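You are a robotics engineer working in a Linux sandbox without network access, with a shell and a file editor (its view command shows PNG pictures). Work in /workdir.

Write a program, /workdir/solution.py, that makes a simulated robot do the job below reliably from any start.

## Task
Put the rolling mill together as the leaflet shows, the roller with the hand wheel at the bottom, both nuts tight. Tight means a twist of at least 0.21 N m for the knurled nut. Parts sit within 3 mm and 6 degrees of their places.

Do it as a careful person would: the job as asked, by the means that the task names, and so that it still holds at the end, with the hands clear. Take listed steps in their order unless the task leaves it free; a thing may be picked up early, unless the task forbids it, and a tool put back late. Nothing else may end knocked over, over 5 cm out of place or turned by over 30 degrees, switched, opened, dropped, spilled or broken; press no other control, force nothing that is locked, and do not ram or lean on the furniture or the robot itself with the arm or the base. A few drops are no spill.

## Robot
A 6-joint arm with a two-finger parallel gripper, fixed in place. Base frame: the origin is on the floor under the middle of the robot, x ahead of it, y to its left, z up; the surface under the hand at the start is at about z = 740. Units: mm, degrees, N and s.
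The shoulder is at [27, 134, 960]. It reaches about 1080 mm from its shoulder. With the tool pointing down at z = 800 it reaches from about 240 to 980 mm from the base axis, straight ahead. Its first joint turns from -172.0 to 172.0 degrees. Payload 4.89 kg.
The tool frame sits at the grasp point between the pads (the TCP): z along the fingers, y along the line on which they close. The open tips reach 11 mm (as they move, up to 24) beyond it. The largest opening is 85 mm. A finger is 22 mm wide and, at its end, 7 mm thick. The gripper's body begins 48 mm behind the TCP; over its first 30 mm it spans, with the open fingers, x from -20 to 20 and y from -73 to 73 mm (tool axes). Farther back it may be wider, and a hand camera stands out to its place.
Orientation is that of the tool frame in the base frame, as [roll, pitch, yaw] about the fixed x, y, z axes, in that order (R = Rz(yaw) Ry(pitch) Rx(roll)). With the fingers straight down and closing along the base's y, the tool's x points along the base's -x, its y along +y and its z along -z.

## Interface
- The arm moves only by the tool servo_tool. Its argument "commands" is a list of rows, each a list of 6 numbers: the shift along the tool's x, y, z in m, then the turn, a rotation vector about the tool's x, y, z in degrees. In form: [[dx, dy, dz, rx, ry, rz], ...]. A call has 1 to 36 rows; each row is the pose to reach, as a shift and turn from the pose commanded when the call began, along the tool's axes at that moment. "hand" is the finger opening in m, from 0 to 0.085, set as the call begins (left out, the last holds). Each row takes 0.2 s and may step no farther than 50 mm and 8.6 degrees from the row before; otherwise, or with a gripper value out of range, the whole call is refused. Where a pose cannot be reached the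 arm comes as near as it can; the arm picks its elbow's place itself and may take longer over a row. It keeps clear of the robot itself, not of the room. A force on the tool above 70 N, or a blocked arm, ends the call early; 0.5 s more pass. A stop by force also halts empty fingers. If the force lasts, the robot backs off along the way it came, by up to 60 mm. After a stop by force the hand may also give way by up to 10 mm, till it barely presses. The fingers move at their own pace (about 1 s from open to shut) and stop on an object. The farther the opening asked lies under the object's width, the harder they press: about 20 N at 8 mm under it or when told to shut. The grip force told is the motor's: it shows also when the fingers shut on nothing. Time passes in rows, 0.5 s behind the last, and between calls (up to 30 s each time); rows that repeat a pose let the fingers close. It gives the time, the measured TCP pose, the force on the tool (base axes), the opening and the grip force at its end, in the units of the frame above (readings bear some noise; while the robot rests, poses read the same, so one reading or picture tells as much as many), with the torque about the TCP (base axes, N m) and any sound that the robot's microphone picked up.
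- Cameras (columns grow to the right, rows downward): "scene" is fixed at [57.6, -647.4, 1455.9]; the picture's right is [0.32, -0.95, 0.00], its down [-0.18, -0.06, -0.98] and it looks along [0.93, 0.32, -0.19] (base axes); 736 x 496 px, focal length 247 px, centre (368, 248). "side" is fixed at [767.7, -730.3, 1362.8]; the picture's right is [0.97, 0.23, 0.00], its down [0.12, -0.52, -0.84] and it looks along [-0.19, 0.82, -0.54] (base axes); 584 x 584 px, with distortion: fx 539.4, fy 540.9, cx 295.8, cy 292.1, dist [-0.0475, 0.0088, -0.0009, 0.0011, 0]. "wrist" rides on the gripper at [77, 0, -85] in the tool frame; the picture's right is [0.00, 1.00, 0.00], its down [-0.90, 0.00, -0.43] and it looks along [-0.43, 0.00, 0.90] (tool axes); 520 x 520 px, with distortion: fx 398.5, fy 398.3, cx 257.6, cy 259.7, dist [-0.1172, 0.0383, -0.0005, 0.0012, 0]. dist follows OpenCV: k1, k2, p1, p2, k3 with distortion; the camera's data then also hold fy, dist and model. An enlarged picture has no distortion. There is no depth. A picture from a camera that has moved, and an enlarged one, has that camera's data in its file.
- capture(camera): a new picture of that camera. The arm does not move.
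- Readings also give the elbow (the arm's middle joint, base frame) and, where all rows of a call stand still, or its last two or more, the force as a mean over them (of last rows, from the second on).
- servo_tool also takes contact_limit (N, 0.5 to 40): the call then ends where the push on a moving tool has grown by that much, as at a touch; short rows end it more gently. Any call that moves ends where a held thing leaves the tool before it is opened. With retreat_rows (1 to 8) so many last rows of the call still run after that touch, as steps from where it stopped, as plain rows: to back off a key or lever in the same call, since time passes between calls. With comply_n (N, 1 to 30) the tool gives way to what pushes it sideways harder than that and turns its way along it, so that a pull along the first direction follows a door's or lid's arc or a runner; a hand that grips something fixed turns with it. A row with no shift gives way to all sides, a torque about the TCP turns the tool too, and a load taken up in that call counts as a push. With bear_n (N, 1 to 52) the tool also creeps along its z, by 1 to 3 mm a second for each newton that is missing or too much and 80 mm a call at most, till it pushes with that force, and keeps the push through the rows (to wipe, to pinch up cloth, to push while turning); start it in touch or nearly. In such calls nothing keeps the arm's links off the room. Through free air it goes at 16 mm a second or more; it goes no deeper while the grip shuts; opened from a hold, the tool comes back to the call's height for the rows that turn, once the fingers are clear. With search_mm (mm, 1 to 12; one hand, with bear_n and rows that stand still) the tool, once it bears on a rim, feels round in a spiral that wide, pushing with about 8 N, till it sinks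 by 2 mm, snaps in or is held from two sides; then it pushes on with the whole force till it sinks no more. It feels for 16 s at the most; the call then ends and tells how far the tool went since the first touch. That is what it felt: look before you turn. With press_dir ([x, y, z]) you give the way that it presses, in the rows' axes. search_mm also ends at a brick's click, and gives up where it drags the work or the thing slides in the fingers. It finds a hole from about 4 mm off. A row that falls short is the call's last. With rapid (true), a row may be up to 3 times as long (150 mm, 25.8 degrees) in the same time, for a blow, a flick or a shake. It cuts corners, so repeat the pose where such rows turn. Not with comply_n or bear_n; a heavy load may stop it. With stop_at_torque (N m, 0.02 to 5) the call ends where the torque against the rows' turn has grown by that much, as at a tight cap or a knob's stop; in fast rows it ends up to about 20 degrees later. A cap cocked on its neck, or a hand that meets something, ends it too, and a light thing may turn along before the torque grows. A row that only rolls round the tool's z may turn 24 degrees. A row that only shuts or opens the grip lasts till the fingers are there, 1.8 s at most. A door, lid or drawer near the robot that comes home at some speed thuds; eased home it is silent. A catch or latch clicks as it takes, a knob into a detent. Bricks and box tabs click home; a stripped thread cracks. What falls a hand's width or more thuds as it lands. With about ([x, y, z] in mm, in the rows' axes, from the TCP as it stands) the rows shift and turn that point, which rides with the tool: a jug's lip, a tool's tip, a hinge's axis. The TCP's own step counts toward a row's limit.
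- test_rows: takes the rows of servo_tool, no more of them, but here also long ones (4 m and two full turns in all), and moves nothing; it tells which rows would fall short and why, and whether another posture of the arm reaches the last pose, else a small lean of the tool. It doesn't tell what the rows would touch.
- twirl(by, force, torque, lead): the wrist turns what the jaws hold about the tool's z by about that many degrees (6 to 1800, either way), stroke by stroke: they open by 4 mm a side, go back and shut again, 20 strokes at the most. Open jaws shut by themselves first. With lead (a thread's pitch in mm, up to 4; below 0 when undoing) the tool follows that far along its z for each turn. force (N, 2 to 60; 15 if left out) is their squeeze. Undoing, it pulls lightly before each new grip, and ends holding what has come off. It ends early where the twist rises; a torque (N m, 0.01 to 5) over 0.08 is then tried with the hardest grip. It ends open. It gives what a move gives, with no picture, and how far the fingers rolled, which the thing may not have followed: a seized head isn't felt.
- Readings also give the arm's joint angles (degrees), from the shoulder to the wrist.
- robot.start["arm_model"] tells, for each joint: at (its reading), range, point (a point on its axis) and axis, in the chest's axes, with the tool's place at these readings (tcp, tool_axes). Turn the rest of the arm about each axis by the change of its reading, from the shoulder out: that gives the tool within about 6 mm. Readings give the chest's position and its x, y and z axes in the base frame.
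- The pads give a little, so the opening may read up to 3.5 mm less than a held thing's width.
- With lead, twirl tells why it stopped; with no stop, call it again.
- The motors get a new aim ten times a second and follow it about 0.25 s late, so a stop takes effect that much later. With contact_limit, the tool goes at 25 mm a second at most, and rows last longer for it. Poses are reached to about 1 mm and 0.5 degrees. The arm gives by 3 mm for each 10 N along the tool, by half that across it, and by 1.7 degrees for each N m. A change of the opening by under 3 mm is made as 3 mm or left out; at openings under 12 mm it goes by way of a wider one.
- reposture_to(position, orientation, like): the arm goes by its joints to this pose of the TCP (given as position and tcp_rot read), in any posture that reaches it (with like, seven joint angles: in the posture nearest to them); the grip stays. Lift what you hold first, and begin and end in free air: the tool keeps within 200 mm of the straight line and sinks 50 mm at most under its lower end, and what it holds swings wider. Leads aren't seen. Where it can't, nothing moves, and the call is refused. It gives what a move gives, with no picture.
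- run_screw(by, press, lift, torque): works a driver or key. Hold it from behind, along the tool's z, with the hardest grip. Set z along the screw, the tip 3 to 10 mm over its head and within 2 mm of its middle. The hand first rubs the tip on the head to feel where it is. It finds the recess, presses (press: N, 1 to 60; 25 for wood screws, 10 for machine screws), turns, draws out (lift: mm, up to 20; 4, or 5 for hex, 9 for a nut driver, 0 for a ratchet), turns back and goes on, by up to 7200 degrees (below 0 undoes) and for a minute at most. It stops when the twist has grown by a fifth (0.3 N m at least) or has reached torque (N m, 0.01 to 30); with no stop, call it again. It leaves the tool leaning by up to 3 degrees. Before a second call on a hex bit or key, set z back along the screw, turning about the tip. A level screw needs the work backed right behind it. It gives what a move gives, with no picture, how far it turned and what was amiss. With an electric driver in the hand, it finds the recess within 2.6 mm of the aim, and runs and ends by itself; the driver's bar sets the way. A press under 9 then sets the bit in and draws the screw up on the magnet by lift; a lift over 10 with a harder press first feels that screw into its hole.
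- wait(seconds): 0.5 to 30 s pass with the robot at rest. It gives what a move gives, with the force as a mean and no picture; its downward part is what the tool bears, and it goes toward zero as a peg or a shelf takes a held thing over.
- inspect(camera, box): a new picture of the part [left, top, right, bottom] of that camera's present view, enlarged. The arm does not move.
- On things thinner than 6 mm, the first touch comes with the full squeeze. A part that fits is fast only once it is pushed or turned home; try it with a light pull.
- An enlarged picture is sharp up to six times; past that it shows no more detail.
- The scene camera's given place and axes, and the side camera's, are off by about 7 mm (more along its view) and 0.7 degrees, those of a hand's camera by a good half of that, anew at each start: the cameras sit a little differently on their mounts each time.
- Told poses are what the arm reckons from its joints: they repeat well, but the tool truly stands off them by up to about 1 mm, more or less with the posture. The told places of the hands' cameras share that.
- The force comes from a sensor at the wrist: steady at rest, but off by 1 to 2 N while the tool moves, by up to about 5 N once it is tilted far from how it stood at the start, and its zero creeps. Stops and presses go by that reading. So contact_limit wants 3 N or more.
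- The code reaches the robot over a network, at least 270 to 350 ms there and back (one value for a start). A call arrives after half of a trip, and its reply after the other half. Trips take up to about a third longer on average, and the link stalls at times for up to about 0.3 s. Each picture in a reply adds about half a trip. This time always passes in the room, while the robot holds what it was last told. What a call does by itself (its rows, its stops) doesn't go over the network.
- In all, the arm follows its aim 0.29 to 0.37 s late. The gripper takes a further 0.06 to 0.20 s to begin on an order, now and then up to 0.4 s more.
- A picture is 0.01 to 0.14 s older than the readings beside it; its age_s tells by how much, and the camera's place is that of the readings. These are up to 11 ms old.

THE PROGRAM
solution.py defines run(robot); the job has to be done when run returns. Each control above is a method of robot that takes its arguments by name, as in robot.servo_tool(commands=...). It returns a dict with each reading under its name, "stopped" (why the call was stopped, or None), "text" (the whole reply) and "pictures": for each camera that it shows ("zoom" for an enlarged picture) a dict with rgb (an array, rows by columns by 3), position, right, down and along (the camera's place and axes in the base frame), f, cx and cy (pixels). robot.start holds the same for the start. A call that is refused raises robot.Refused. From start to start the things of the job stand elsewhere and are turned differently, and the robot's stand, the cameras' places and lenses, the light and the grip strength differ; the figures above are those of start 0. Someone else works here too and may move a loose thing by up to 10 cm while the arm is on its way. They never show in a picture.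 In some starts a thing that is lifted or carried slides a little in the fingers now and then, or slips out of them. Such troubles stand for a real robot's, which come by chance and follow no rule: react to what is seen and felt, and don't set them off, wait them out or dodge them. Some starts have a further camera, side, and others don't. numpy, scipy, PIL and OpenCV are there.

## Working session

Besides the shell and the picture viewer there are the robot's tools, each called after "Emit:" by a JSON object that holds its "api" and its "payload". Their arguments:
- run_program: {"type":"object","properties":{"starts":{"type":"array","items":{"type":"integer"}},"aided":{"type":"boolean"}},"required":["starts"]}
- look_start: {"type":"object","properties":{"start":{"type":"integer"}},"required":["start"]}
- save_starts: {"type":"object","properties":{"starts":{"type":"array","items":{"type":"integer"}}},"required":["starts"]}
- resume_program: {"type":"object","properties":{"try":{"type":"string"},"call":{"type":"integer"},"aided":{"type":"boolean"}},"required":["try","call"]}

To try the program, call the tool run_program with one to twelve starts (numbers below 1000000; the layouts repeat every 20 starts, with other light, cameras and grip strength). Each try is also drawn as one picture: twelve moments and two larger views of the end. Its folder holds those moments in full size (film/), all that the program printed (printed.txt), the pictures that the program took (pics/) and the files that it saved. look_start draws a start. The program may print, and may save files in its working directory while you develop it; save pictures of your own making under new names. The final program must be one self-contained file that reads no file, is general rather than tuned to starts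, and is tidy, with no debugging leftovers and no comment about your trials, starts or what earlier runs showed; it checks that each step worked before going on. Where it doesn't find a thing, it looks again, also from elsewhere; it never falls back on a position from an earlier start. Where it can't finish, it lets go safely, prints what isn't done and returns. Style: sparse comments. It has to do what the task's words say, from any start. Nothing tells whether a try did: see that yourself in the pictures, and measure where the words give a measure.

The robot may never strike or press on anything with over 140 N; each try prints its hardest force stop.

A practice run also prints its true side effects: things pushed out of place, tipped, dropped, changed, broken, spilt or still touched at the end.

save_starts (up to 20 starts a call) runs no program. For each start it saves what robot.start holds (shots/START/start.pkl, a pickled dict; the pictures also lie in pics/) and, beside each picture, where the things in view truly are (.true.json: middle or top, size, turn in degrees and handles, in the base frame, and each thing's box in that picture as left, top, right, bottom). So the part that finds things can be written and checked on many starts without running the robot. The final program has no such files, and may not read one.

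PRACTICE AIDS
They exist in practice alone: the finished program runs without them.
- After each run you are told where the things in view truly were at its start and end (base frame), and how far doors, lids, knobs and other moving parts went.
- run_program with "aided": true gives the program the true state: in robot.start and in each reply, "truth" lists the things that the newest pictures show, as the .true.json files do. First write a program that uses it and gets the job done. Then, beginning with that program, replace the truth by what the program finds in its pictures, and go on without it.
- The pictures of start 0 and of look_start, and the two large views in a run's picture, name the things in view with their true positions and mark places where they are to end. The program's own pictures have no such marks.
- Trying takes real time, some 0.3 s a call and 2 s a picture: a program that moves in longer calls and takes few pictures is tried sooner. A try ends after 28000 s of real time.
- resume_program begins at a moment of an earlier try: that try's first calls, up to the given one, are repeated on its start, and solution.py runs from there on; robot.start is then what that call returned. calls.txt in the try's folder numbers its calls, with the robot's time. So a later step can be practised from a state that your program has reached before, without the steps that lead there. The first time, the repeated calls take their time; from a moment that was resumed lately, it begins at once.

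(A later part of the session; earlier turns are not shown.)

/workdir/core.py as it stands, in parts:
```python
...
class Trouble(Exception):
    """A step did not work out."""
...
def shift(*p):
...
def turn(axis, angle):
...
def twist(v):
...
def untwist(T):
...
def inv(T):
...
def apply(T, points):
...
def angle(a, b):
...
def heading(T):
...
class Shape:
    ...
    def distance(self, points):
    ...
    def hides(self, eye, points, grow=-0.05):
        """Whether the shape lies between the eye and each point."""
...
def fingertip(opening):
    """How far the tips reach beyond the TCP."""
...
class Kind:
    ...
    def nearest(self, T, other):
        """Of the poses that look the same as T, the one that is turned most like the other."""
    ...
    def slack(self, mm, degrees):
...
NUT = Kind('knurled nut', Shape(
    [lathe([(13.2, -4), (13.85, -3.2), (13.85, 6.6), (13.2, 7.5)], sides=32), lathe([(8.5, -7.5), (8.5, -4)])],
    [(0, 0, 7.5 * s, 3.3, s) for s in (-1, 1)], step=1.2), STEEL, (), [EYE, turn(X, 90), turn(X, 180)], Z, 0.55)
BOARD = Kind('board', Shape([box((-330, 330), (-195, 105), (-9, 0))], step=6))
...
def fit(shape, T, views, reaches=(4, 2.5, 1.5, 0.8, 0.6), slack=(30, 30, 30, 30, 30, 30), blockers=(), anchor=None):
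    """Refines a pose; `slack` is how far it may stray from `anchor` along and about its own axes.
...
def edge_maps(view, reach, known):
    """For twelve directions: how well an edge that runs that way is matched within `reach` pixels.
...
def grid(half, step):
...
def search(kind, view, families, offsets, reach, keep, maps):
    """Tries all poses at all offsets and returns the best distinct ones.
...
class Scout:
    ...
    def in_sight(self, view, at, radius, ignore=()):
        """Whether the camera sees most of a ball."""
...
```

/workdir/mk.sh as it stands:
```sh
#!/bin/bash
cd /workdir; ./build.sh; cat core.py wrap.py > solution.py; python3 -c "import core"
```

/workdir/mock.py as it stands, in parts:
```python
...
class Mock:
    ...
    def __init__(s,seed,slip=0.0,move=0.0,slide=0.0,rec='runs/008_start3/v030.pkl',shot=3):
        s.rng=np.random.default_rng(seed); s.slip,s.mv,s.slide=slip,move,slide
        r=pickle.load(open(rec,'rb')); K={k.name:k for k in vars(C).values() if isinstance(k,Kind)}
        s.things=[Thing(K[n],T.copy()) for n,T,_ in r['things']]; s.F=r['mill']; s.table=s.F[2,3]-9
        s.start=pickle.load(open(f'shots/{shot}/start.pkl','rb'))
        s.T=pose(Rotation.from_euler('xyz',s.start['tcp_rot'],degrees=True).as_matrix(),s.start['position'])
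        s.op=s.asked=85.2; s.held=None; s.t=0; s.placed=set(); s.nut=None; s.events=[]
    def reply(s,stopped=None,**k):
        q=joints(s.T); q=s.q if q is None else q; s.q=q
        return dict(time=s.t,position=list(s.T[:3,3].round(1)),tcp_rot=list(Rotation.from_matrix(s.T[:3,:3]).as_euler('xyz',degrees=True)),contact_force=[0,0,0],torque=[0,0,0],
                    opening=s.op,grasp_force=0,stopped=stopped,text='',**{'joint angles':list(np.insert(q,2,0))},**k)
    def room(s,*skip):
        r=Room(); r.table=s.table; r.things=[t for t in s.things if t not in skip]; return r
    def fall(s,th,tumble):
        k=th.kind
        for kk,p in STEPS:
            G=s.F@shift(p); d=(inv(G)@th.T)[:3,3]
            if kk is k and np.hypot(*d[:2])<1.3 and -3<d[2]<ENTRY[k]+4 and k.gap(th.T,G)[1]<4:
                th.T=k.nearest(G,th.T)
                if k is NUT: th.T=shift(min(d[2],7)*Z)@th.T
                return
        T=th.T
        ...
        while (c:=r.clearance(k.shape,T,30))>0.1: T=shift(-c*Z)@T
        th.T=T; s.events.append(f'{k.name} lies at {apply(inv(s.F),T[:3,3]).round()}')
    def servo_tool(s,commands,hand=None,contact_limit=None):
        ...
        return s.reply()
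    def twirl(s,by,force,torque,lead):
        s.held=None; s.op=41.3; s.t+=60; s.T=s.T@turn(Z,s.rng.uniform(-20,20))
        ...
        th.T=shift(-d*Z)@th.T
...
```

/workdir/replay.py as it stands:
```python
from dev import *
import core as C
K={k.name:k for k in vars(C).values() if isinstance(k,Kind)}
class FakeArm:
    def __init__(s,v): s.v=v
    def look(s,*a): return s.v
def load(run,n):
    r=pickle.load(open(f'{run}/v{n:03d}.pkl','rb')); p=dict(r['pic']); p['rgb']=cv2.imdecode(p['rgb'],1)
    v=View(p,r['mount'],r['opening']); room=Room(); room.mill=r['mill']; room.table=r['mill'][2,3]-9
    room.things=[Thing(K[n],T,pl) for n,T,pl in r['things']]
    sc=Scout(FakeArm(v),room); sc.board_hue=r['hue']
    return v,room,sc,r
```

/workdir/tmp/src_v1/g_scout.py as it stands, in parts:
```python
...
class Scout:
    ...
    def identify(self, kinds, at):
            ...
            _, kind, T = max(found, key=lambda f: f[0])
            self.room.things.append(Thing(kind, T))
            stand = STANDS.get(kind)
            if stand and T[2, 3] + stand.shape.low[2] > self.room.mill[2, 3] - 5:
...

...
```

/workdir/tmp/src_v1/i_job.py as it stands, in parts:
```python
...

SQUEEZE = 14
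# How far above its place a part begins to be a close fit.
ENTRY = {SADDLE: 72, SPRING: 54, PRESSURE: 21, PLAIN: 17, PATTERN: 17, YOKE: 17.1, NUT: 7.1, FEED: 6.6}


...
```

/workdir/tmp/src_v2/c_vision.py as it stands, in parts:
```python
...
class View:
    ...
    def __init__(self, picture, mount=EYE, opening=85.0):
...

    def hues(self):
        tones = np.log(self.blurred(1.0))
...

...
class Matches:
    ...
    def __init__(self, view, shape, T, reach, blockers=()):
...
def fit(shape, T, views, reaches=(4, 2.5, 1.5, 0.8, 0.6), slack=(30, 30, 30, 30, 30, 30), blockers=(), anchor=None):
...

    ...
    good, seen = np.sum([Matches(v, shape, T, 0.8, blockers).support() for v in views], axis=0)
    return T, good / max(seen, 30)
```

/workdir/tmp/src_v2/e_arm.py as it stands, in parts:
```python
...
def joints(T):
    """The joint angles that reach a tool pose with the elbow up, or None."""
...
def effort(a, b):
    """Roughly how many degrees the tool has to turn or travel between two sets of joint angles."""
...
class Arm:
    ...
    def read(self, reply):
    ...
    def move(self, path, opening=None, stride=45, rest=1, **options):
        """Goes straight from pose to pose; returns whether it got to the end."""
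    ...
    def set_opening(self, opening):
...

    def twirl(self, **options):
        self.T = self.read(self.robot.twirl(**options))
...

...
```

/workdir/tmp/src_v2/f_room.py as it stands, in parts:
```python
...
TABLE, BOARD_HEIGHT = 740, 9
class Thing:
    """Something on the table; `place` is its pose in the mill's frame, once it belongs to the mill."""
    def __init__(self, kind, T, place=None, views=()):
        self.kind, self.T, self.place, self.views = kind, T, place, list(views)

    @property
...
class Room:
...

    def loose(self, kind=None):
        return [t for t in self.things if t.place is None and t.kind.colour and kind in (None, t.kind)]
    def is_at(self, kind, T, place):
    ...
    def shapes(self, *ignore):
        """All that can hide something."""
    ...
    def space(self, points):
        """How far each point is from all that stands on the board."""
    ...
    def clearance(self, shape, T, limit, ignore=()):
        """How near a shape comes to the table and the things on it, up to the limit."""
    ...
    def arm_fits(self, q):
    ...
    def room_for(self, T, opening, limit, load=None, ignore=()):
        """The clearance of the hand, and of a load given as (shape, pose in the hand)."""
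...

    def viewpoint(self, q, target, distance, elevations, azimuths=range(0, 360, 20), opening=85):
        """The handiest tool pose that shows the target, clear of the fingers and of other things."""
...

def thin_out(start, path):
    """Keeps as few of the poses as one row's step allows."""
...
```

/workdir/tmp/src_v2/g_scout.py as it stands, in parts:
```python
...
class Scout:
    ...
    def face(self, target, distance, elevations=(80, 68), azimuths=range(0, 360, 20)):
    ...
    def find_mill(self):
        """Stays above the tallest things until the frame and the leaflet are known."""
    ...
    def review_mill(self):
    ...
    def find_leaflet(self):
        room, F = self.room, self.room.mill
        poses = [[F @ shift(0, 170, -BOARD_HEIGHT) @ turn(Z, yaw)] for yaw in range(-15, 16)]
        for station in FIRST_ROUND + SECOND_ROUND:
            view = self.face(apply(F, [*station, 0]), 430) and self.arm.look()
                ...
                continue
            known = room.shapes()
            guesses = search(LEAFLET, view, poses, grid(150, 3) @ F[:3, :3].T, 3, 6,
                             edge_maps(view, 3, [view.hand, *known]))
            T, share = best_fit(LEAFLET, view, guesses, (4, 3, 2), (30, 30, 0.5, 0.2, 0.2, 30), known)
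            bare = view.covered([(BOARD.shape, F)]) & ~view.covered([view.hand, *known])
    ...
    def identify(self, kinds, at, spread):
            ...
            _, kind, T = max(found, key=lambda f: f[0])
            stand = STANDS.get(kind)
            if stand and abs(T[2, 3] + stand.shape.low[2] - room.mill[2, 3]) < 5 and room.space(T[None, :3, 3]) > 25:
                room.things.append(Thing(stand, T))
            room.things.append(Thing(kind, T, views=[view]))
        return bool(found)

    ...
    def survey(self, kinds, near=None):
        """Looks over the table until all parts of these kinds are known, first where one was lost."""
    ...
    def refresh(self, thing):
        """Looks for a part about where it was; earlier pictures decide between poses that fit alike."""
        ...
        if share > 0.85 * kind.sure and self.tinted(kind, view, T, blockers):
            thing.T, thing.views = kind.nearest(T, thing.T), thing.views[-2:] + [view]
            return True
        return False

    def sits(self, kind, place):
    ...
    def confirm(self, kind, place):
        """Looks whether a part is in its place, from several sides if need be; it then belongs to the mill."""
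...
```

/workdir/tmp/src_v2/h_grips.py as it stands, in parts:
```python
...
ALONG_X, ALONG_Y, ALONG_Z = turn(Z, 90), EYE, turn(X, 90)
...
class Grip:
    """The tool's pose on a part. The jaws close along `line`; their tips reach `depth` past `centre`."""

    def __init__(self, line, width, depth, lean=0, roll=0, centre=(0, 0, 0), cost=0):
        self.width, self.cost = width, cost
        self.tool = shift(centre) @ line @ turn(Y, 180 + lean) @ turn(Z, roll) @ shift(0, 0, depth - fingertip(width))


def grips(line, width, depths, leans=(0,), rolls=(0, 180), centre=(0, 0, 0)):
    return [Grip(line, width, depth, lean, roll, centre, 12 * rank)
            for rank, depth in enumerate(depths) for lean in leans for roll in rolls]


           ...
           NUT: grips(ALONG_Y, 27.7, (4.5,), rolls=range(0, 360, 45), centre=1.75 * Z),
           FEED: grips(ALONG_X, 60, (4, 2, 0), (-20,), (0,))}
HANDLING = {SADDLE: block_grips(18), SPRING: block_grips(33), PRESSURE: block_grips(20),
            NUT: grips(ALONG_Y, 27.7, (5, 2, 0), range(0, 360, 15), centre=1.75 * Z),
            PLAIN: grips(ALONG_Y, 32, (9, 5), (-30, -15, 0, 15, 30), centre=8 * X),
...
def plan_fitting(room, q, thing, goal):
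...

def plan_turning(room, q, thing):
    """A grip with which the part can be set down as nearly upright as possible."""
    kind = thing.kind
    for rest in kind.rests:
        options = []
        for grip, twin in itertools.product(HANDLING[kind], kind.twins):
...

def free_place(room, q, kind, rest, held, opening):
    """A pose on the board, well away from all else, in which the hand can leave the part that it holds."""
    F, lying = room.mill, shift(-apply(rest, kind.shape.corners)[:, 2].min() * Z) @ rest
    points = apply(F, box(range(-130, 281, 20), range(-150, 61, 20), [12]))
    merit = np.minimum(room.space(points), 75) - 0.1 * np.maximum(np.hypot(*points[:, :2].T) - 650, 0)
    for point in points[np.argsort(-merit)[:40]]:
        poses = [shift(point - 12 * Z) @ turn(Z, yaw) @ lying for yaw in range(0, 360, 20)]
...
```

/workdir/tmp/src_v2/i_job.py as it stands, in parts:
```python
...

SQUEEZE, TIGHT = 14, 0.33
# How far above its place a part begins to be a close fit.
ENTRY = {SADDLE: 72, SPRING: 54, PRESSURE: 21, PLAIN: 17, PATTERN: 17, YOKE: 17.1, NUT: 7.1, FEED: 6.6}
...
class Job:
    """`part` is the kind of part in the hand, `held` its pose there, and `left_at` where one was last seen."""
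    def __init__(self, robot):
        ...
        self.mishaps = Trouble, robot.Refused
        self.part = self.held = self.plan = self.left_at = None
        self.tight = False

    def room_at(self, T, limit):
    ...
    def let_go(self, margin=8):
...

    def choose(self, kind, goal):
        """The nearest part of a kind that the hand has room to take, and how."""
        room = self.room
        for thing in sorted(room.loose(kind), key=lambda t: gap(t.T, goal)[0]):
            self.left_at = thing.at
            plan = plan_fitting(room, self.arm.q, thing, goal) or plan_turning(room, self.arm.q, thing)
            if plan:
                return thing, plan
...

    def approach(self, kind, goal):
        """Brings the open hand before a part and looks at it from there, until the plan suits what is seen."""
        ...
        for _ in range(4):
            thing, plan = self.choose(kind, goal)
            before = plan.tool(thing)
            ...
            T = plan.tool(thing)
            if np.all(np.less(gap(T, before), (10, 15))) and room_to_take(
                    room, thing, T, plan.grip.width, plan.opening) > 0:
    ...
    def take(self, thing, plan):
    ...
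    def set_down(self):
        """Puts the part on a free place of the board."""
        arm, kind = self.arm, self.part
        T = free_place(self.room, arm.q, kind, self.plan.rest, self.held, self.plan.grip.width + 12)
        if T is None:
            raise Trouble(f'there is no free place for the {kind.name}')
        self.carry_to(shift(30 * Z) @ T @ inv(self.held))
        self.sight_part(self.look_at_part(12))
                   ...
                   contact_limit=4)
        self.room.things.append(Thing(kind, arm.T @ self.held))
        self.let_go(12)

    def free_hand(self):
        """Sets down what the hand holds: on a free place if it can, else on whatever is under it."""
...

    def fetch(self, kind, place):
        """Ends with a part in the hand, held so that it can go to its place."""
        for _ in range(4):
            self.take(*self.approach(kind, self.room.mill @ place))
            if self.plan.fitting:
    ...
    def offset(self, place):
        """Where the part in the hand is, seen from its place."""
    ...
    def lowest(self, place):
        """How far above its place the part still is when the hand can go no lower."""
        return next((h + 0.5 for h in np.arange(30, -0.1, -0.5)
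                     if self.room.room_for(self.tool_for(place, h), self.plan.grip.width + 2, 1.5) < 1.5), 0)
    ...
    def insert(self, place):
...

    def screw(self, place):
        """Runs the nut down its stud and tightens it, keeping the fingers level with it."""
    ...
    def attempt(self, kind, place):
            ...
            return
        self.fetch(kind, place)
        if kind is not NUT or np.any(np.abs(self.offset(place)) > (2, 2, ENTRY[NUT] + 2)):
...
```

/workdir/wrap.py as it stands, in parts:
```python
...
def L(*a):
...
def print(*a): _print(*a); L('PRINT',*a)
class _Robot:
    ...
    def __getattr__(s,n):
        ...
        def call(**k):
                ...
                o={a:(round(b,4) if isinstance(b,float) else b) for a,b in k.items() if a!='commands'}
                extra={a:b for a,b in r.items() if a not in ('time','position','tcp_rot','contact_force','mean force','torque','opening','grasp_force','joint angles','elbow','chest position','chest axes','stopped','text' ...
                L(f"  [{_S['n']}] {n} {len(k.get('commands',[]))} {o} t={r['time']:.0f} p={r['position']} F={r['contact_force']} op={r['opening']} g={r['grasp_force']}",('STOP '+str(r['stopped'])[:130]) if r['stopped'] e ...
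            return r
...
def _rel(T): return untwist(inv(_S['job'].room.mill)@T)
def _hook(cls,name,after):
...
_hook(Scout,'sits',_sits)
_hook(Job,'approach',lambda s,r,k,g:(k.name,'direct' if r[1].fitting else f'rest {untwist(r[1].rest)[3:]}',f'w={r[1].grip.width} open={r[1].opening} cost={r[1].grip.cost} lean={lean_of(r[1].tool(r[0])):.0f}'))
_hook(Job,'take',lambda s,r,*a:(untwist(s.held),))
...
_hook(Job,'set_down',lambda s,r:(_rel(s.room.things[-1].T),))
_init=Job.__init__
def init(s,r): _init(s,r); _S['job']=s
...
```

```bash
cd /workdir && python3 - <<'E'
def sub(f,a,b):
    s=open(f).read(); assert s.count(a)==1,(f,a,s.count(a)); open(f,'w').write(s.replace(a,b))
# vision
sub('src/c_vision.py',"""    def hues(self):""","""    def drop_thin_lines(self):
        self.tones, self.blurs = cv2.medianBlur(self.rgb, 7).astype(np.float32) + 14, {}

    def hues(self):""")
# arm
sub('src/e_arm.py',"""    def twirl(self, **options):""","""    def roll_to(self, wrist):
        self.move([self.T @ turn(Z, by) for by in np.linspace(0, wrist - self.q[5], 4)[1:]])

    def twirl(self, **options):""")
# room
sub('src/f_room.py',"""        self.kind, self.T, self.place, self.views = kind, T, place, list(views)
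""","""        self.kind, self.T, self.place, self.views, self.stand = kind, T, place, list(views), None
""")
sub('src/f_room.py',"""    def loose(self, kind=None):""",'''    def put(self, thing, T):
        """Notes where a loose part is, and the stand under it if it lies that high."""
        self.things = [t for t in self.things if t not in (thing, thing.stand)]
        thing.T, thing.stand, stand = T, None, STANDS.get(thing.kind)
        if stand and abs(T[2, 3] + stand.shape.low[2] - self.mill[2, 3]) < 5 and self.space(T[None, :3, 3]) > 25:
            thing.stand = Thing(stand, shift(thing.at) @ turn(Z, heading(T)))
            self.things.append(thing.stand)
        self.things.append(thing)

    def grounded(self, kind, T, eye):
        """Slides a part along the line of sight onto what is under it, as a picture tells distance least well."""
        poses = [shift(k * (T[:3, 3] - eye)) @ T for k in np.arange(-0.03, 0.03, 0.002)]
        free = list(itertools.takewhile(lambda S: self.clearance(kind.shape, S, 1) > 0, poses))
        return free[-1] if 0 < len(free) < len(poses) else T

    def loose(self, kind=None):''')
s=open('src/f_room.py').read()
a=s.index("    def viewpoint("); b=s.index("def thin_out")
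s=s[:a]+'''    def viewpoint(self, q, target, distance, elevations, azimuths):
        """The handiest tool pose that shows the target, clear of the fingers and, if it can be, of other things."""
        others = [(shape, inv(T)) for shape, T in self.shapes() if shape.distance(apply(inv(T), [target]))[0] > 15]
        choices = []
        for (rank, elevation), azimuth, roll in itertools.product(enumerate(elevations), azimuths, (0, 180)):
            sight = turn(Z, azimuth + 90) @ turn(X, 90 + elevation) @ turn(Z, roll)
            T = shift(target) @ sight @ shift(-distance * Z) @ turn(X, -9) @ inv(CAMERA)
            there, eye = joints(T), (T @ CAMERA)[:3, 3]
            if there is not None:
                hidden = any(shape.hides(apply(M, eye), apply(M, [target]), 8)[0] for shape, M in others)
                choices.append((hidden, effort(q, there) + 60 * rank + angle(T[:3, 2], -Z), T, there))
        return next((T for _, _, T, there in sorted(choices, key=lambda c: c[:2])
                     if self.arm_fits(there) and self.room_for(T, 85, 25) >= 25), None)


'''+s[b:]
open('src/f_room.py','w').write(s)
# scout
sub('src/g_scout.py',"""        poses = [[F @ shift(0, 170, -BOARD_HEIGHT) @ turn(Z, yaw)] for yaw in range(-15, 16)]
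""","""        poses = [[F @ shift(-BOARD_HEIGHT * Z) @ turn(Z, yaw)] for yaw in range(-15, 16)]
        behind_board = box(range(-150, 151, 3), range(126, 280, 3), [0]) @ F[:3, :3].T
""")
sub('src/g_scout.py',"""            known = room.shapes()
            guesses = search(LEAFLET, view, poses, grid(150, 3) @ F[:3, :3].T, 3, 6,
                             edge_maps(view, 3, [view.hand, *known]))
""","""            view.drop_thin_lines()
            known = room.shapes()
            guesses = search(LEAFLET, view, poses, behind_board, 3, 6, edge_maps(view, 3, [view.hand, *known]))
""")
sub('src/g_scout.py',"""            stand = STANDS.get(kind)
            if stand and abs(T[2, 3] + stand.shape.low[2] - room.mill[2, 3]) < 5 and room.space(T[None, :3, 3]) > 25:
                room.things.append(Thing(stand, T))
            room.things.append(Thing(kind, T, views=[view]))
""","""            room.put(Thing(kind, T, views=[view]), room.grounded(kind, T, view.camera[:3, 3]) if kind.small else T)
""")
sub('src/g_scout.py',"""            thing.T, thing.views = kind.nearest(T, thing.T), thing.views[-2:] + [view]
            return True
        return False
""",'''            self.room.put(thing, kind.nearest(T, thing.T))
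            thing.views = thing.views[-2:] + [view]
            return True
        return False

    def study(self, thing):
        """Looks closely at a part and its neighbours."""
        if self.face(thing.at, 240, (80, 68, 55)):
            for other in self.room.loose():
                if gap(other.T, thing.T)[0] < 60 + other.kind.shape.radius:
                    self.refresh(other)
''')
# grips
sub('src/h_grips.py',"""    def __init__(self, line, width, depth, lean=0, roll=0, centre=(0, 0, 0), cost=0):
        self.width, self.cost = width, cost
        self.tool = shift(centre) @ line @ turn(Y, 180 + lean) @ turn(Z, roll) @ shift(0, 0, depth - fingertip(width))


def grips(line, width, depths, leans=(0,), rolls=(0, 180), centre=(0, 0, 0)):
    return [Grip(line, width, depth, lean, roll, centre, 12 * rank)
            for rank, depth in enumerate(depths) for lean in leans for roll in rolls]
""","""    def __init__(self, line, width, depth, lean, roll, centre, side, cost):
        self.width, self.cost = width, cost
        facing = shift(centre) @ line @ turn(Y, 180 + lean) @ turn(Z, roll)
        self.tool = facing @ shift(side, 0, depth - fingertip(width))


def grips(line, width, depths, leans=(0,), rolls=(0, 180), centre=(0, 0, 0), sides=(0,)):
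    return [Grip(line, width, depth, lean, roll, centre, side, 12 * rank + abs(side))
            for (rank, depth), lean, roll, side in itertools.product(enumerate(depths), leans, rolls, sides)]
""")
sub('src/h_grips.py',"FEED: grips(ALONG_X, 60, (4, 2, 0), (-20,), (0,))}","FEED: grips(ALONG_X, 60, (4, 2, -1), (-22,), (0,), -4 * Y)}")
sub('src/h_grips.py',"NUT: grips(ALONG_Y, 27.7, (5, 2, 0), range(0, 360, 15), centre=1.75 * Z),","NUT: grips(ALONG_Y, 27.7, (5, 3, 1), range(0, 360, 15), centre=1.75 * Z, sides=(0, -4, 4)),")
sub('src/h_grips.py','''def plan_turning(room, q, thing):
    """A grip with which the part can be set down as nearly upright as possible."""
    kind = thing.kind
    for rest in kind.rests:
''','''def plan_turning(room, q, thing, rests):
    """A grip with which the part can be set down in one of these attitudes, the first if possible."""
    kind = thing.kind
    for rest in rests:
''')
sub('src/h_grips.py','''def free_place(room, q, kind, rest, held, opening):
    """A pose on the board, well away from all else, in which the hand can leave the part that it holds."""''','''def free_places(room, q, kind, rest, held, opening):
    """Poses on the board, well away from all else, in which the hand can leave the part that it holds."""''')
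sub('src/h_grips.py',"""    merit = np.minimum(room.space(points), 75) - 0.1 * np.maximum(np.hypot(*points[:, :2].T) - 650, 0)
""","""    merit = np.minimum(room.space(points), 75) - 0.1 * np.maximum(np.abs(np.hypot(*points[:, :2].T) - 600) - 50, 0)
""")
sub('src/h_grips.py',"""                return T
    return None
""",'''                yield T


def leads_on(room, q, thing, rest, goal):
    """Whether a part that lies so can be taken into the mill, or turned a stage nearer to upright."""
    better = list(itertools.takewhile(lambda other: other is not rest, thing.kind.rests))
    return bool(plan_turning(room, q, thing, better) if better else plan_fitting(room, q, thing, goal))
''')
# job
sub('src/i_job.py',"SQUEEZE, TIGHT = 14, 0.33\n","SQUEEZE = 14\n# Twists in N m at which a nut counts as seated and as tight, and at which the hand stops turning it.\nSEATED, TIGHT, FIRM = 0.14, 0.23, 0.33\n")
sub('src/i_job.py',"""        self.part = self.held = self.plan = self.left_at = None
        self.tight = False
""","""        self.part = self.held = self.plan = self.left_at = self.goal = None
        self.twists = {}
""")
sub('src/i_job.py','''    def choose(self, kind, goal):
        """The nearest part of a kind that the hand has room to take, and how."""
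        room = self.room
        for thing in sorted(room.loose(kind), key=lambda t: gap(t.T, goal)[0]):
            self.left_at = thing.at
            plan = plan_fitting(room, self.arm.q, thing, goal) or plan_turning(room, self.arm.q, thing)
''','''    def choose(self, kind):
        """The nearest part of a kind that the hand has room to take, and how."""
        room, things = self.room, sorted(self.room.loose(kind), key=lambda t: gap(t.T, self.goal)[0])
        for closely, thing in itertools.product((False, True), things):
            if closely:
                self.scout.study(thing)
            self.left_at = thing.at
            plan = plan_fitting(room, self.arm.q, thing, self.goal) or plan_turning(room, self.arm.q, thing, kind.rests)
''')
sub('src/i_job.py',"def approach(self, kind, goal):","def approach(self, kind):")
sub('src/i_job.py',"self.choose(kind, goal)","self.choose(kind)")
sub('src/i_job.py',"gap(T, before), (10, 15)","gap(T, before), (7, 15)")
sub('src/i_job.py','''        arm, kind = self.arm, self.part
        T = free_place(self.room, arm.q, kind, self.plan.rest, self.held, self.plan.grip.width + 12)
        if T is None:
            raise Trouble(f'there is no free place for the {kind.name}')
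''','''        arm, room, kind, rest = self.arm, self.room, self.part, self.plan.rest
        places = list(itertools.islice(free_places(room, arm.q, kind, rest, self.held, self.plan.grip.width + 12), 24))
        if not places:
            raise Trouble(f'there is no free place for the {kind.name}')
        T = next((T for T in places if leads_on(room, arm.q, Thing(kind, T), rest, self.goal)), places[0])
''')
sub('src/i_job.py',"        self.room.things.append(Thing(kind, arm.T @ self.held))\n","        room.things.append(Thing(kind, T))\n")
sub('src/i_job.py',"def fetch(self, kind, place):","def fetch(self, kind):")
sub('src/i_job.py',"self.take(*self.approach(kind, self.room.mill @ place))","self.take(*self.approach(kind))")
sub('src/i_job.py',"self.fetch(kind, place)","self.fetch(kind)")
sub('src/i_job.py',"for h in np.arange(30, -0.1, -0.5)","for h in np.arange(min(round(ENTRY[self.part]) + 3, 30), -0.1, -0.5)")
s=open('src/i_job.py').read()
a=s.index("    def screw(")
s=s[:a]+'''    def tighten(self):
        """Turns the nut on with the hardest grip until it is firm or the pads slip; returns the twist it stood."""
        arm, idle, most = self.arm, self.arm.reply, 0
        arm.set_opening(self.plan.grip.width - SQUEEZE)
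        for _ in range(24):
            push = np.subtract(arm.reply['contact_force'], idle['contact_force'])
            arm.move([shift(np.clip(0.06 * push[:2], -0.4, 0.4), 0) @ arm.T @ turn(Z, 2.5)])
            most = max(most, arm.reply['torque'][2] - idle['torque'][2])
            if most >= FIRM:
                break
        arm.set_opening(self.plan.grip.width + 12)
        return most

    def screw(self, place):
        """Runs the nut down its stud, keeping the fingers level with it; returns the twist that it was given."""
        arm, height, sunk, most = self.arm, max(self.offset(place)[2], 0), 0, 0
        start = arm.T @ shift(self.held[:2, 3], 0)
        for _ in range(6):
            reply = arm.twirl(by=1800, force=20, lead=1)
            sunk = min(sunk + reply['fingers rolled'] / 360, height)
            if reply['stopped']:
                arm.roll_to(-30)
            arm.move([shift(-sunk * Z) @ NUT.nearest(start, arm.T)], stride=3, contact_limit=10)
            most = max(most, self.tighten()) if reply['stopped'] else most
            if most >= TIGHT:
                break
        return most

    def attempt(self, kind, place):
        room = self.room
        self.goal = room.mill @ place
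        if kind is not NUT and any(room.is_at(kind, t.T, place) for t in room.loose(kind)):
            self.left_at = self.goal[:3, 3]
            return
        self.fetch(kind)
        if kind is not NUT or np.any(np.abs(self.offset(place)) > (2, 2, ENTRY[NUT] + 2)):
            self.insert(place)
        if kind is NUT:
            self.twist = self.screw(place)
            room.things.append(Thing(kind, shift(self.offset(place)[2] * Z) @ room.mill @ place))
        self.let_go()

    def step(self, kind, place):
        """Fits one part; after a mishap it frees the hand, looks round and begins anew."""
        room, scout = self.room, self.scout
        self.left_at, self.twist = None, 0
        for again in range(7):
            try:
                if again:
                    self.free_hand()
                    scout.review_mill()
                scout.survey([kind], self.left_at)
                self.attempt(kind, place)
            except self.mishaps as mishap:
                print(f'Starting the step anew: {mishap}.')
            near = self.left_at is not None and np.hypot(*(self.left_at - (room.mill @ place)[:3, 3])[:2]) < 30
            if near and not self.part and (kind is not NUT or self.twist > SEATED) and scout.confirm(kind, place):
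                return
        raise Trouble(f'the {kind.name} could not be fitted')


def run(robot):
    job, steps = Job(robot), list(STEPS)
    try:
        job.scout.find_mill()
        job.scout.survey([kind for kind, _ in STEPS])
        while steps:
            job.step(steps[0][0], shift(steps[0][1]))
            if steps.pop(0)[0] is NUT:
                print(f'Nut {"tight" if job.twist >= TIGHT else "seated but maybe not tight"}: {job.twist:.2f} N m.')
        print('The mill is put together.')
    except job.mishaps as mishap:
        print(f'Stopped: {mishap}. Not fitted: {", ".join(kind.name for kind, _ in steps)}.')
        job.free_hand()
    if job.room.things:
        with contextlib.suppress(*job.mishaps):
            job.scout.face(apply(job.room.mill, 60 * Z), 350)
'''
s=s.replace("        self.twists = {}\n","        self.twist = 0\n")
open('src/i_job.py','w').write(s)
E
grep -n "self.confirm\|def confirm" -A10 src/g_scout.py | tail -14
```

```text
233:    def confirm(self, kind, place):
234-        """Looks whether a part is in its place, from several sides if need be; it then belongs to the mill."""
235-        room = self.room
236-        found = [t for t in room.loose(kind) if room.is_at(kind, t.T, place)]
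237-        there = found or self.sits(kind, place) or any(
238-            self.sits(kind, place) for _ in self.circle((room.mill @ place)[:3, 3], 230))
239-        if there:
240-            room.things = [t for t in room.things if t not in found] + [Thing(kind, room.mill @ place, place)]
241-        return bool(there)
```

```bash
cd /workdir && python3 - <<'E'
def sub(f,a,b):
    s=open(f).read(); assert s.count(a)==1,(f,a,s.count(a)); open(f,'w').write(s.replace(a,b))
sub('src/i_job.py',"""            room.things.append(Thing(kind, shift(self.offset(place)[2] * Z) @ room.mill @ place))
""","""            if self.twist < SEATED:
                room.things.append(Thing(kind, shift(3 * Z) @ room.mill @ place))
""")
sub('src/i_job.py',"self.twist > SEATED","self.twist >= SEATED")
sub('wrap.py',"'stopped','text','pictures','truth')}","'stopped','text','pictures','truth') and not a.startswith('joints allow')}")
sub('wrap.py',"""g={r['grasp_force']}",""","""g={r['grasp_force']}"+(f" tq={r['torque'][2]}" if _S.get('nut') else ''),""")
sub('wrap.py',"lambda s,r,k,g:(k.name,'direct'","lambda s,r,k:(k.name,'direct'")
sub('wrap.py',"_init=Job.__init__","""_hook(Scout,'study',lambda s,r,t:(_rel(t.T),))
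_hook(Job,'screw',lambda s,r,p:(f'{r:.2f}',))
_tighten=Job.tighten
def tighten(s):
    _S['nut']=1; r=_tighten(s); _S['nut']=0; L(f'tighten: {r:.2f}'); return r
Job.tighten=tighten
_leads=leads_on
def leads_on(*a):
    r=_leads(*a); L('leads_on:',r,_rel(a[2].T)); return r
_init=Job.__init__""")
sub('mock.py',"torque=[0,0,0],","torque=[0,0,0.25 if s.held and s.held[0].kind is NUT and abs(apply(inv(s.F),s.held[0].at)[2]-119.5)<.3 else 0],")
sub('mock.py',"def twirl(s,by,force,torque,lead):","def twirl(s,by,force,lead):")
E
./mk.sh; export OMP_NUM_THREADS=1 OPENBLAS_NUM_THREADS=1; (timeout 550 python3 mock.py 1 0 0 0 > tmp/m1.txt 2>&1 &) ; timeout 550 python3 mock.py 3 0.3 0.1 0.3 2>&1 | tail -25 | cut -c1-400; cat tmp/m1.txt
```

```text
Starting the step anew: the bronze saddle slipped out of the fingers.
Starting the step anew: no bronze saddle was found that the hand has room to take.
Starting the step anew: the bronze saddle is no longer where it was.
Starting the step anew: no bronze saddle was found that the hand has room to take.
Starting the step anew: no bronze saddle was found that the hand has room to take.
Starting the step anew: no bronze saddle was found that the hand has room to take.
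Starting the step anew: no bronze saddle was found that the hand has room to take.
Stopped: the bronze saddle could not be fitted. Not fitted: bronze saddle, plain roller, spring block, spring block, pattern roller, pressure block, pressure block, yoke, knurled nut, knurled nut, feed table.
['slip', 'bronze saddle lies at [204. -63.  49.]']
robot 192.00000000000003 real 137.4694926738739
[np.float64(0.0), np.float64(84.0), np.float64(217.6), np.float64(153.9), np.float64(124.5), np.float64(217.8), np.float64(166.1), np.float64(169.9), np.float64(240.3), np.float64(230.1), np.float64(170.0), np.float64(270.9)]
Nut tight: 0.25 N m.
Nut tight: 0.25 N m.
Starting the step anew: the feed table does not go in.
Starting the step anew: the mill frame is not where it was.
Starting the step anew: the mill frame is not where it was.
Starting the step anew: the mill frame is not where it was.
Starting the step anew: the mill frame is not where it was.
Starting the step anew: the mill frame is not where it was.
Starting the step anew: the mill frame is not where it was.
Stopped: the feed table could not be fitted. Not fitted: feed table.
['spring block lies at [ 171. -149.   17.]', 'feed table lies at [  50. -152.    5.]', 'feed table lies at [  50. -150.    5.]', 'feed table lies at [  50. -149.    5.]', 'feed table lies at [  50. -149.    5.]', 'feed table lies at [  50. -149.    5.]', 'feed table lies at [  50. -149.    5.]', 'feed table lies at [  50. -149.    5.]']
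robot 1078.6000000000006 real 113.72445797920227
[np.float64(0.0), np.float64(0.0), np.float64(0.0), np.float64(0.0), np.float64(0.0), np.float64(0.0), np.float64(0.0), np.float64(0.0), np.float64(0.0), np.float64(0.0), np.float64(0.0), np.float64(130.9)]
```

```bash
cd /workdir && awk '/approach: feed/{f=1} f' tmp/mock1/log.txt | sed -E 's/  +/ /g' | head -24 | cut -c1-150; echo; grep -v '^  \[' tmp/mock3/log.txt | awk '/slipped/{f=1} f' | sed -E 's/  +/ /g'| head -24 | cut -c1-150
```

```text
approach: feed table direct w=60 open=76 cost=12 lean=20
 [282] servo_tool 3 {} t=805 p=[np.float64(772.2), np.float64(-114.4), np.float64(812.9)] F=[0, 0, 0] op=76.2 g=0 
 [283] servo_tool 12 {'contact_limit': 6} t=808 p=[np.float64(764.1), np.float64(-125.4), np.float64(775.3)] F=[0, 0, 0] op=76.2 g=0 
 [284] servo_tool 1 {'hand': 0.046} t=809 p=[np.float64(764.1), np.float64(-125.4), np.float64(775.3)] F=[0, 0, 0] op=59.80000000000143 g=0 
take: [ -3.71 0. 18.36 115.23 -115.23 -22.4 ]
 [285] servo_tool 9 {'contact_limit': 20} t=812 p=[np.float64(764.1), np.float64(-125.4), np.float64(815.3)] F=[0, 0, 0] op=59.80000000000143 g=0 
 [286] servo_tool 23 {} t=818 p=[np.float64(611.7), np.float64(27.0), np.float64(920.8)] F=[0, 0, 0] op=59.80000000000143 g=0 
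 [287] servo_tool 9 {} t=821 p=[np.float64(579.0), np.float64(56.9), np.float64(843.1)] F=[0, 0, 0] op=59.80000000000143 g=0 
sight_part: True [ -3.63 0.01 18.43 114.96 -114.9 -22.93] v288 feed table=0.96
refit_mill: True [639.44 117.65 750.64 0.03 -0.01 -44.99] v288 feed table=0.96 mill frame=0.52
 [289] servo_tool 6 {} t=823 p=[np.float64(602.4), np.float64(80.5), np.float64(836.3)] F=[0, 0, 0] op=59.80000000000143 g=0 
sight_part: True [ -3.64 0.01 18.44 115. -114.94 -22.87] v290 feed table=0.94
refit_mill: True [638.96 117.33 750.65 -0.02 -0.07 -44.99] v290 feed table=0.94 mill frame=0.63
 [291] servo_tool 3 {} t=824 p=[np.float64(601.8), np.float64(80.3), np.float64(836.3)] F=[0, 0, 0] op=59.80000000000143 g=0 
sight_part: True [ -3.64 0.01 18.45 115.01 -114.96 -22.85] v292 feed table=0.95
refit_mill: True [638.95 117.16 750.69 0. -0. -45.08] v292 feed table=0.95 mill frame=0.59
 [293] servo_tool 3 {} t=826 p=[np.float64(601.9), np.float64(80.1), np.float64(836.4)] F=[0, 0, 0] op=59.80000000000143 g=0 
aim: [ 0. -42. 70. 0. -0. 0.]
 [294] servo_tool 13 {'contact_limit': 7} t=830 p=[np.float64(601.9), np.float64(80.1), np.float64(831.4)] F=[0, 0, 0] op=59.80000000000143 g=0 STOP f
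lower: end -1.5 got 4.6
 [295] servo_tool 3 {'contact_limit': 15} t=831 p=[np.float64(601.8), np.float64(80.2), np.float64(838.3)] F=[0, 0, 0] op=59.80000000000143 g=0 
sight_part: True [ -3.65 0.01 18.45 115. -114.93 -22.89] v296 feed table=0.95
refit_mill: True [638.81 117.08 750.71 -0.02 -0.06 -45.07] v296 feed table=0.95 mill frame=0.59
 [297] servo_tool 3 {} t=833 p=[np.float64(601.6), np.float64(80.1), np.float64(836.4)] F=[0, 0, 0] op=59.80000000000143 g=0 

PRINT Starting the step anew: the bronze saddle slipped out of the fingers.
refit_mill: True [640.74 118.92 751.13 0.23 -0.1 -45. ] v57 mill frame=0.61
search_mill: bronze saddle True
identify: True [ 49.76 112.69 7.5 ] v70 spring block=0.75 pressure block=0.69
identify: True [ 47.01 114.95 7.49] v75 spring block=0.75
identify: True [ -6.02 -139.66 8.61] v78 pressure block=0.71
identify: False [184.76 -42.91 8.17] v85 spring block=0.59 bronze saddle=0.42
identify: True [ -7.81 -140.91 8.61] v88 pressure block=0.87
identify: True [ 50.41 114.51 7.5 ] v91 spring block=0.76
survey:
approach: TROUBLE no bronze saddle was found that the hand has room to take v93 pattern roller=0.86
PRINT Starting the step anew: no bronze saddle was found that the hand has room to take.
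refit_mill: True [640.6 118.98 751.03 0.3 0.23 -45. ] v95 mill frame=0.67
identify: True [193.45 -53.96 9.25] v98 spring block=0.68 bronze saddle=0.64
survey: 
 bronze saddle [193.59 -57.57 1.21] tilt 165
refresh: True [260.82 -95.35 10.91 0.28 -2.35 0.45] v100 feed table=0.95
refresh: True [ 199.05 -61.16 6.88 -15.59 -114.36 112.39] v101 bronze saddle=0.60
study: [ 199.05 -61.16 6.88 -15.59 -114.36 112.39]
refresh: False [ 199.05 -61.16 6.88 -15.59 -114.36 112.39] v103 bronze saddle=0.53
approach: TROUBLE the bronze saddle is no longer where it was v103 bronze saddle=0.53
PRINT Starting the step anew: the bronze saddle is no longer where it was.
refit_mill: True [640.54 118.95 750.96 0.18 0.28 -45.01] v105 mill frame=0.66
identify: False [193.13 -54.34 9.13] v108 spring block=0.62 bronze saddle=0.61
```

```bash
cd /workdir && export OMP_NUM_THREADS=1; cat > t15.py <<'E'
from replay import *
import sys
run=sys.argv[1]
for f in sorted(glob.glob(run+'/v*.pkl')):
    n=int(f[-7:-4])
    if n>int(sys.argv[2]) or pickle.load(open(f,'rb'))['args']: continue
    v,room,sc,r=load(run,n); out=[]
    for t in room.loose():
        k=t.kind
        if sc.in_sight(v,t.at,k.shape.radius,[t]):
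            s=fit(k.shape,t.T,[v],(2.5,1.5),k.slack(3,3),room.shapes(t))[1]
            if s<0.6: out.append(f'{k.name[:6]} {apply(inv(room.mill),t.at).round()} {s:.2f}')
    print(n,len(room.loose()),*out,sep=' | ')
E
python3 t15.py tmp/mock3 95; for s in 120 123 126 129; do python3 t15.py runs/009_start$s 999 | grep '\['; done; python3 tools.py tmp/m.png 3 440 tmp/mock1/o29{0,2}.jpg $(grep -A3 'approach: feed' runs/009_start123/log.txt >/dev/null; grep 'sight_part.*feed' runs/009_start123/log.txt | tail -1 | sed -E 's/.* v([0-9]+) .*/runs\/009_start123\/o\1.jpg/')
```

```text
2 | 0
5 | 0
7 | 0
15 | 6 | knurle [-174.   59.   14.] 0.40
20 | 8
23 | 9 | spring [ 48. 111.  13.] 0.23 | pressu [232.  38.  10.] 0.22
29 | 11 | spring [ 57. 102.  20.] 0.24
59 | 10
61 | 10 | spring [ 51. 111.  12.] 0.23
63 | 10 | pressu [  -4. -140.   11.] 0.21
65 | 10 | spring [192. -54.  18.] 0.56 | pressu [  -4. -140.   11.] 0.12 | knurle [  81. -142.    8.] 0.37 | spring [ 51. 111.  12.] 0.25 | pressu [235.  38.  11.] 0.29
67 | 10 | pressu [  -4. -140.   11.] 0.10 | spring [ 51. 111.  12.] 0.26
69 | 10 | spring [192. -54.  18.] 0.58 | pressu [  -4. -140.   11.] 0.13 | spring [ 51. 111.  12.] 0.35
72 | 9
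74 | 9 | spring [192. -54.  18.] 0.56 | spring [ 49. 113.   2.] 0.24
77 | 9
80 | 10
82 | 10
84 | 10 | spring [192. -54.  18.] 0.31
87 | 9 | pressu [  -6. -138.   11.] 0.17
90 | 9 | spring [ 51. 111.  12.] 0.31
93 | 9
18 | 9 | knurle [-177.   65.    3.] 0.35
37 | 11 | feed t [262. -95.  11.] 0.32 | spring [ 251. -157.   17.] 0.58 | knurle [187. -95.   8.] 0.54 | knurle [ 170. -162.    9.] 0.55
40 | 11 | bronze [  86. -158.    4.] 0.37 | bronze [105.  60.  10.] 0.59
287 | 1 | feed t [ -50. -150.    8.] 0.50
19 | 9 | knurle [-173.   64.    4.] 0.41
201 | 2 | feed t [262. -95.   9.] 0.57
20 | 8 | knurle [-175.   64.    3.] 0.48
25 | 11 | feed t [265. -96.   8.] 0.50
140 | 5 | knurle [ 179. -203.    8.] 0.26
150 | 6 | knurle [ 182. -205.    3.] 0.50 | pressu [ 256. -133.   10.] 0.58
256 | 2 | feed t [264. -97.   6.] 0.54
362 | 1 | feed t [ -49. -149.    4.] 0.55
```

View /workdir/tmp/m.png

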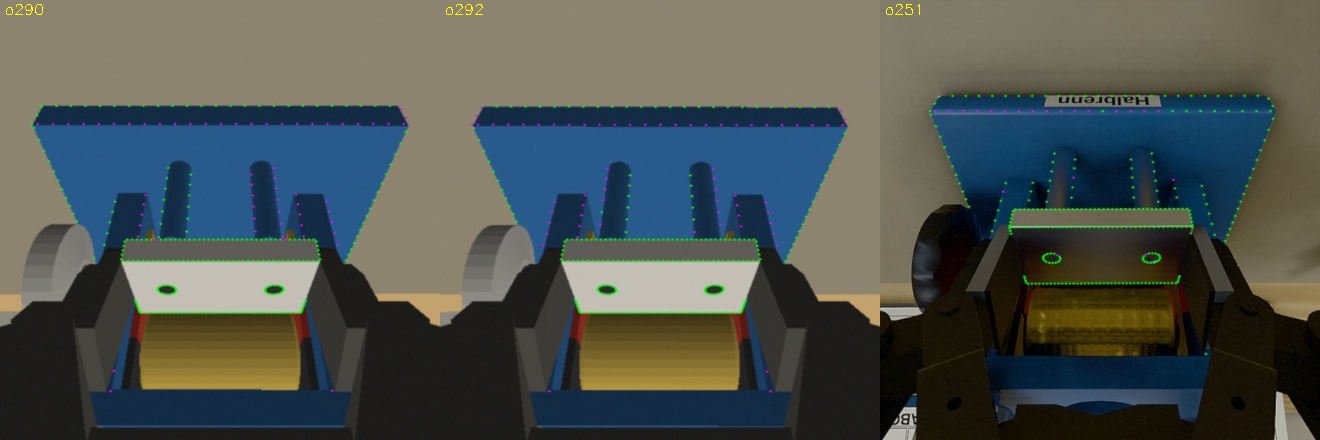

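```bash
cd /workdir && export OMP_NUM_THREADS=1; python3 - <<'E'
import re,glob,numpy as np
from core import *
np.set_printoptions(precision=1,suppress=True)
for f in sorted(glob.glob('runs/009_*/log.txt')):
    s=open(f).read()
    fits=[(twist(np.array(m[1].split(),float)),m[2]) for m in re.finditer(r'refit_mill: True \[(.*?)\] (.*)',s)]
    ref=twist(np.median([untwist(T) for T,_ in fits],axis=0))
    out=[]
    for name in ('saddle','roller','spring','pressure','yoke','nut','feed'):
        d=[(inv(ref)@T)[:3,3] for T,t in fits if name in t]
        if d: d=np.array(d); out.append(f'{name[:2]} {np.abs(d[:,:2]).max():.1f}' if name!='feed' else f'feed {d.round(1).tolist()[:4]}')
    print(f[14:17],*out, re.findall(r'lower: end \S+ got (\S+)',s)[-1])
E
```

```text
120 sa 0.3 ro 0.4 sp 0.3 pr 0.3 yo 0.2 nu 0.6 feed [[-0.1, 0.7, -0.3]] 7.1
121 sa 0.3 ro 0.5 sp 0.3 pr 0.3 yo 0.5 nu 0.6 6.8
122 sa 0.3 ro 0.6 sp 0.3 pr 0.4 yo 0.4 nu 0.5 6.6
123 sa 0.3 ro 0.4 sp 0.3 pr 0.3 yo 0.4 nu 0.4 feed [[-0.1, 0.8, -0.2], [0.2, 0.6, -0.0]] -1.5
124 sa 0.3 ro 0.3 sp 0.3 pr 0.3 yo 0.2 nu 0.2 feed [[0.4, 0.8, -0.1], [0.4, 0.4, -0.2], [0.4, 0.6, -0.1], [0.4, 0.5, 0.0]] -0.0
125 sa 0.2 ro 0.2 sp 0.3 pr 0.2 yo 0.2 nu 0.5 feed [[0.2, 0.9, 0.0], [0.3, 0.4, 0.0]] -1.5
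126 sa 0.4 ro 0.6 sp 0.5 pr 0.3 yo 0.5 nu 0.2 feed [[0.4, 0.7, -0.3], [0.4, 0.4, -0.4]] -1.5
127 sa 0.4 ro 0.2 sp 0.2 pr 0.2 yo 0.2 nu 0.2 feed [[-0.3, 0.7, -0.0], [-0.2, 0.4, -0.1]] -1.5
128 sa 0.3 ro 0.3 sp 0.3 pr 0.3 yo 0.4 nu 0.2 feed [[-0.1, 0.5, -0.3], [0.3, 0.5, -0.2], [0.1, 0.3, -0.2]] -1.5
129 sa 0.2 ro 0.6 sp 0.5 pr 0.3 yo 0.7 nu 0.3 feed [[0.0, 0.9, -0.4], [0.1, 0.9, -0.4], [0.3, 0.9, -0.3]] -1.5
130 sa 0.4 ro 0.4 sp 0.4 pr 0.4 yo 0.4 nu 0.3 6.6
131 sa 0.3 ro 0.2 sp 0.3 pr 0.2 yo 0.3 nu 0.4 feed [[-0.2, 0.6, 0.0], [-0.1, 0.4, 0.1], [-0.2, 0.3, 0.2]] -1.5
```

```bash
cd /workdir && python3 - <<'E'
def sub(f,a,b):
    s=open(f).read(); assert s.count(a)==1,(f,a,s.count(a)); open(f,'w').write(s.replace(a,b))
s=open('src/f_room.py').read()
a=s.index("    def grounded("); b=s.index("    def loose(")
s=s[:a]+'''    def grounded(self, kind, T, eye):
        """Slides a part along the line of sight onto the ground, as a picture tells distance least well."""
        over_board = BOARD.shape.distance(apply(inv(self.mill), T[None, :3, 3]) * [1, 1, 0] - Z)[0] < 0
        sight = T[:3, 3] - eye
        k = (self.table + BOARD_HEIGHT * over_board - apply(T, kind.shape.corners)[:, 2].min()) / sight[2]
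        S = shift(k * sight) @ T
        return S if abs(k) < 0.03 and self.space(S[None, :3, 3]) > 6 else T

'''+s[b:]
open('src/f_room.py','w').write(s)
sub('mock.py',"s.nut=None; s.events=[]\n","""s.nut=None; s.events=[]
        for k in K.values(): k.shape.bevel[:]=0
        for t in s.things:
            if t.kind.small: s.fall(t,False)
        s.events=[]
""")
sub('mock.py',"""        th.T=T; s.events.append""","""        if tumble and k.small and apply(inv(s.F),T[:3,3])[2]>30 and np.hypot(*(T[:2,3]-s.F[:2,3]))>90: return s.fall(th,True)
        th.T=T; s.events.append""")
E
./mk.sh; export OMP_NUM_THREADS=1 OPENBLAS_NUM_THREADS=1; (timeout 550 python3 mock.py 1 0 0 0 > tmp/m1.txt 2>&1 &) ; timeout 550 python3 mock.py 3 0.3 0.1 0.3 2>&1 | tail -25 | cut -c1-400 | sed 's/np.float64//g'; sed 's/np.float64//g' tmp/m1.txt
```

```text
Starting the step anew: the bronze saddle slipped out of the fingers.
Starting the step anew: the plain roller slipped out of the fingers.
Nut tight: 0.25 N m.
Starting the step anew: the knurled nut slipped out of the fingers.
Nut tight: 0.25 N m.
The mill is put together.
['slip', 'bronze saddle lies at [ 99. -13.  11.]', 'bronze saddle lies at [ 170. -150.   11.]', 'bronze saddle lies at [ 170. -150.   10.]', 'slip', 'plain roller lies at [-223.   57.   49.]', 'slide', 'slide', 'slide', 'slide', 'slide', 'slide', 'slide', 'slide', 'slide', 'slide', 'slip', 'knurled nut lies at [139. -48.  15.]', 'knurled nut lies at [  50. -150.    8.]', 'slide']
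robot 976.7999999999994 real 117.43189740180969
[(0.0), (0.0), (0.0), (0.0), (0.0), (0.0), (0.0), (0.0), (0.0), (0.0), (0.0), (0.0)]
Nut tight: 0.25 N m.
Nut tight: 0.25 N m.
The mill is put together.
[]
robot 800.7999999999992 real 81.83340740203857
[(0.0), (0.0), (0.0), (0.0), (0.0), (0.0), (0.0), (0.0), (0.0), (0.0), (0.0), (0.0)]
```

```bash
cd /workdir && cp -r src tmp/src_v3 && export OMP_NUM_THREADS=1 OPENBLAS_NUM_THREADS=1; mkdir -p tmp/mk3 && cp core.py solution.py mock.py tmp/mk3/ && cd tmp/mk3 && ln -sfn /workdir/runs runs && ln -sfn /workdir/shots shots && (for s in 11 12 13 14 15 16 17 18; do echo "== $s"; timeout 1200 python3 mock.py $s 0.3 0.15 0.3 2>&1 | sed 's/np.float64//g' | cut -c1-600; done > /workdir/tmp/mocks.txt 2>&1 &)
```

```text
(no output)
```

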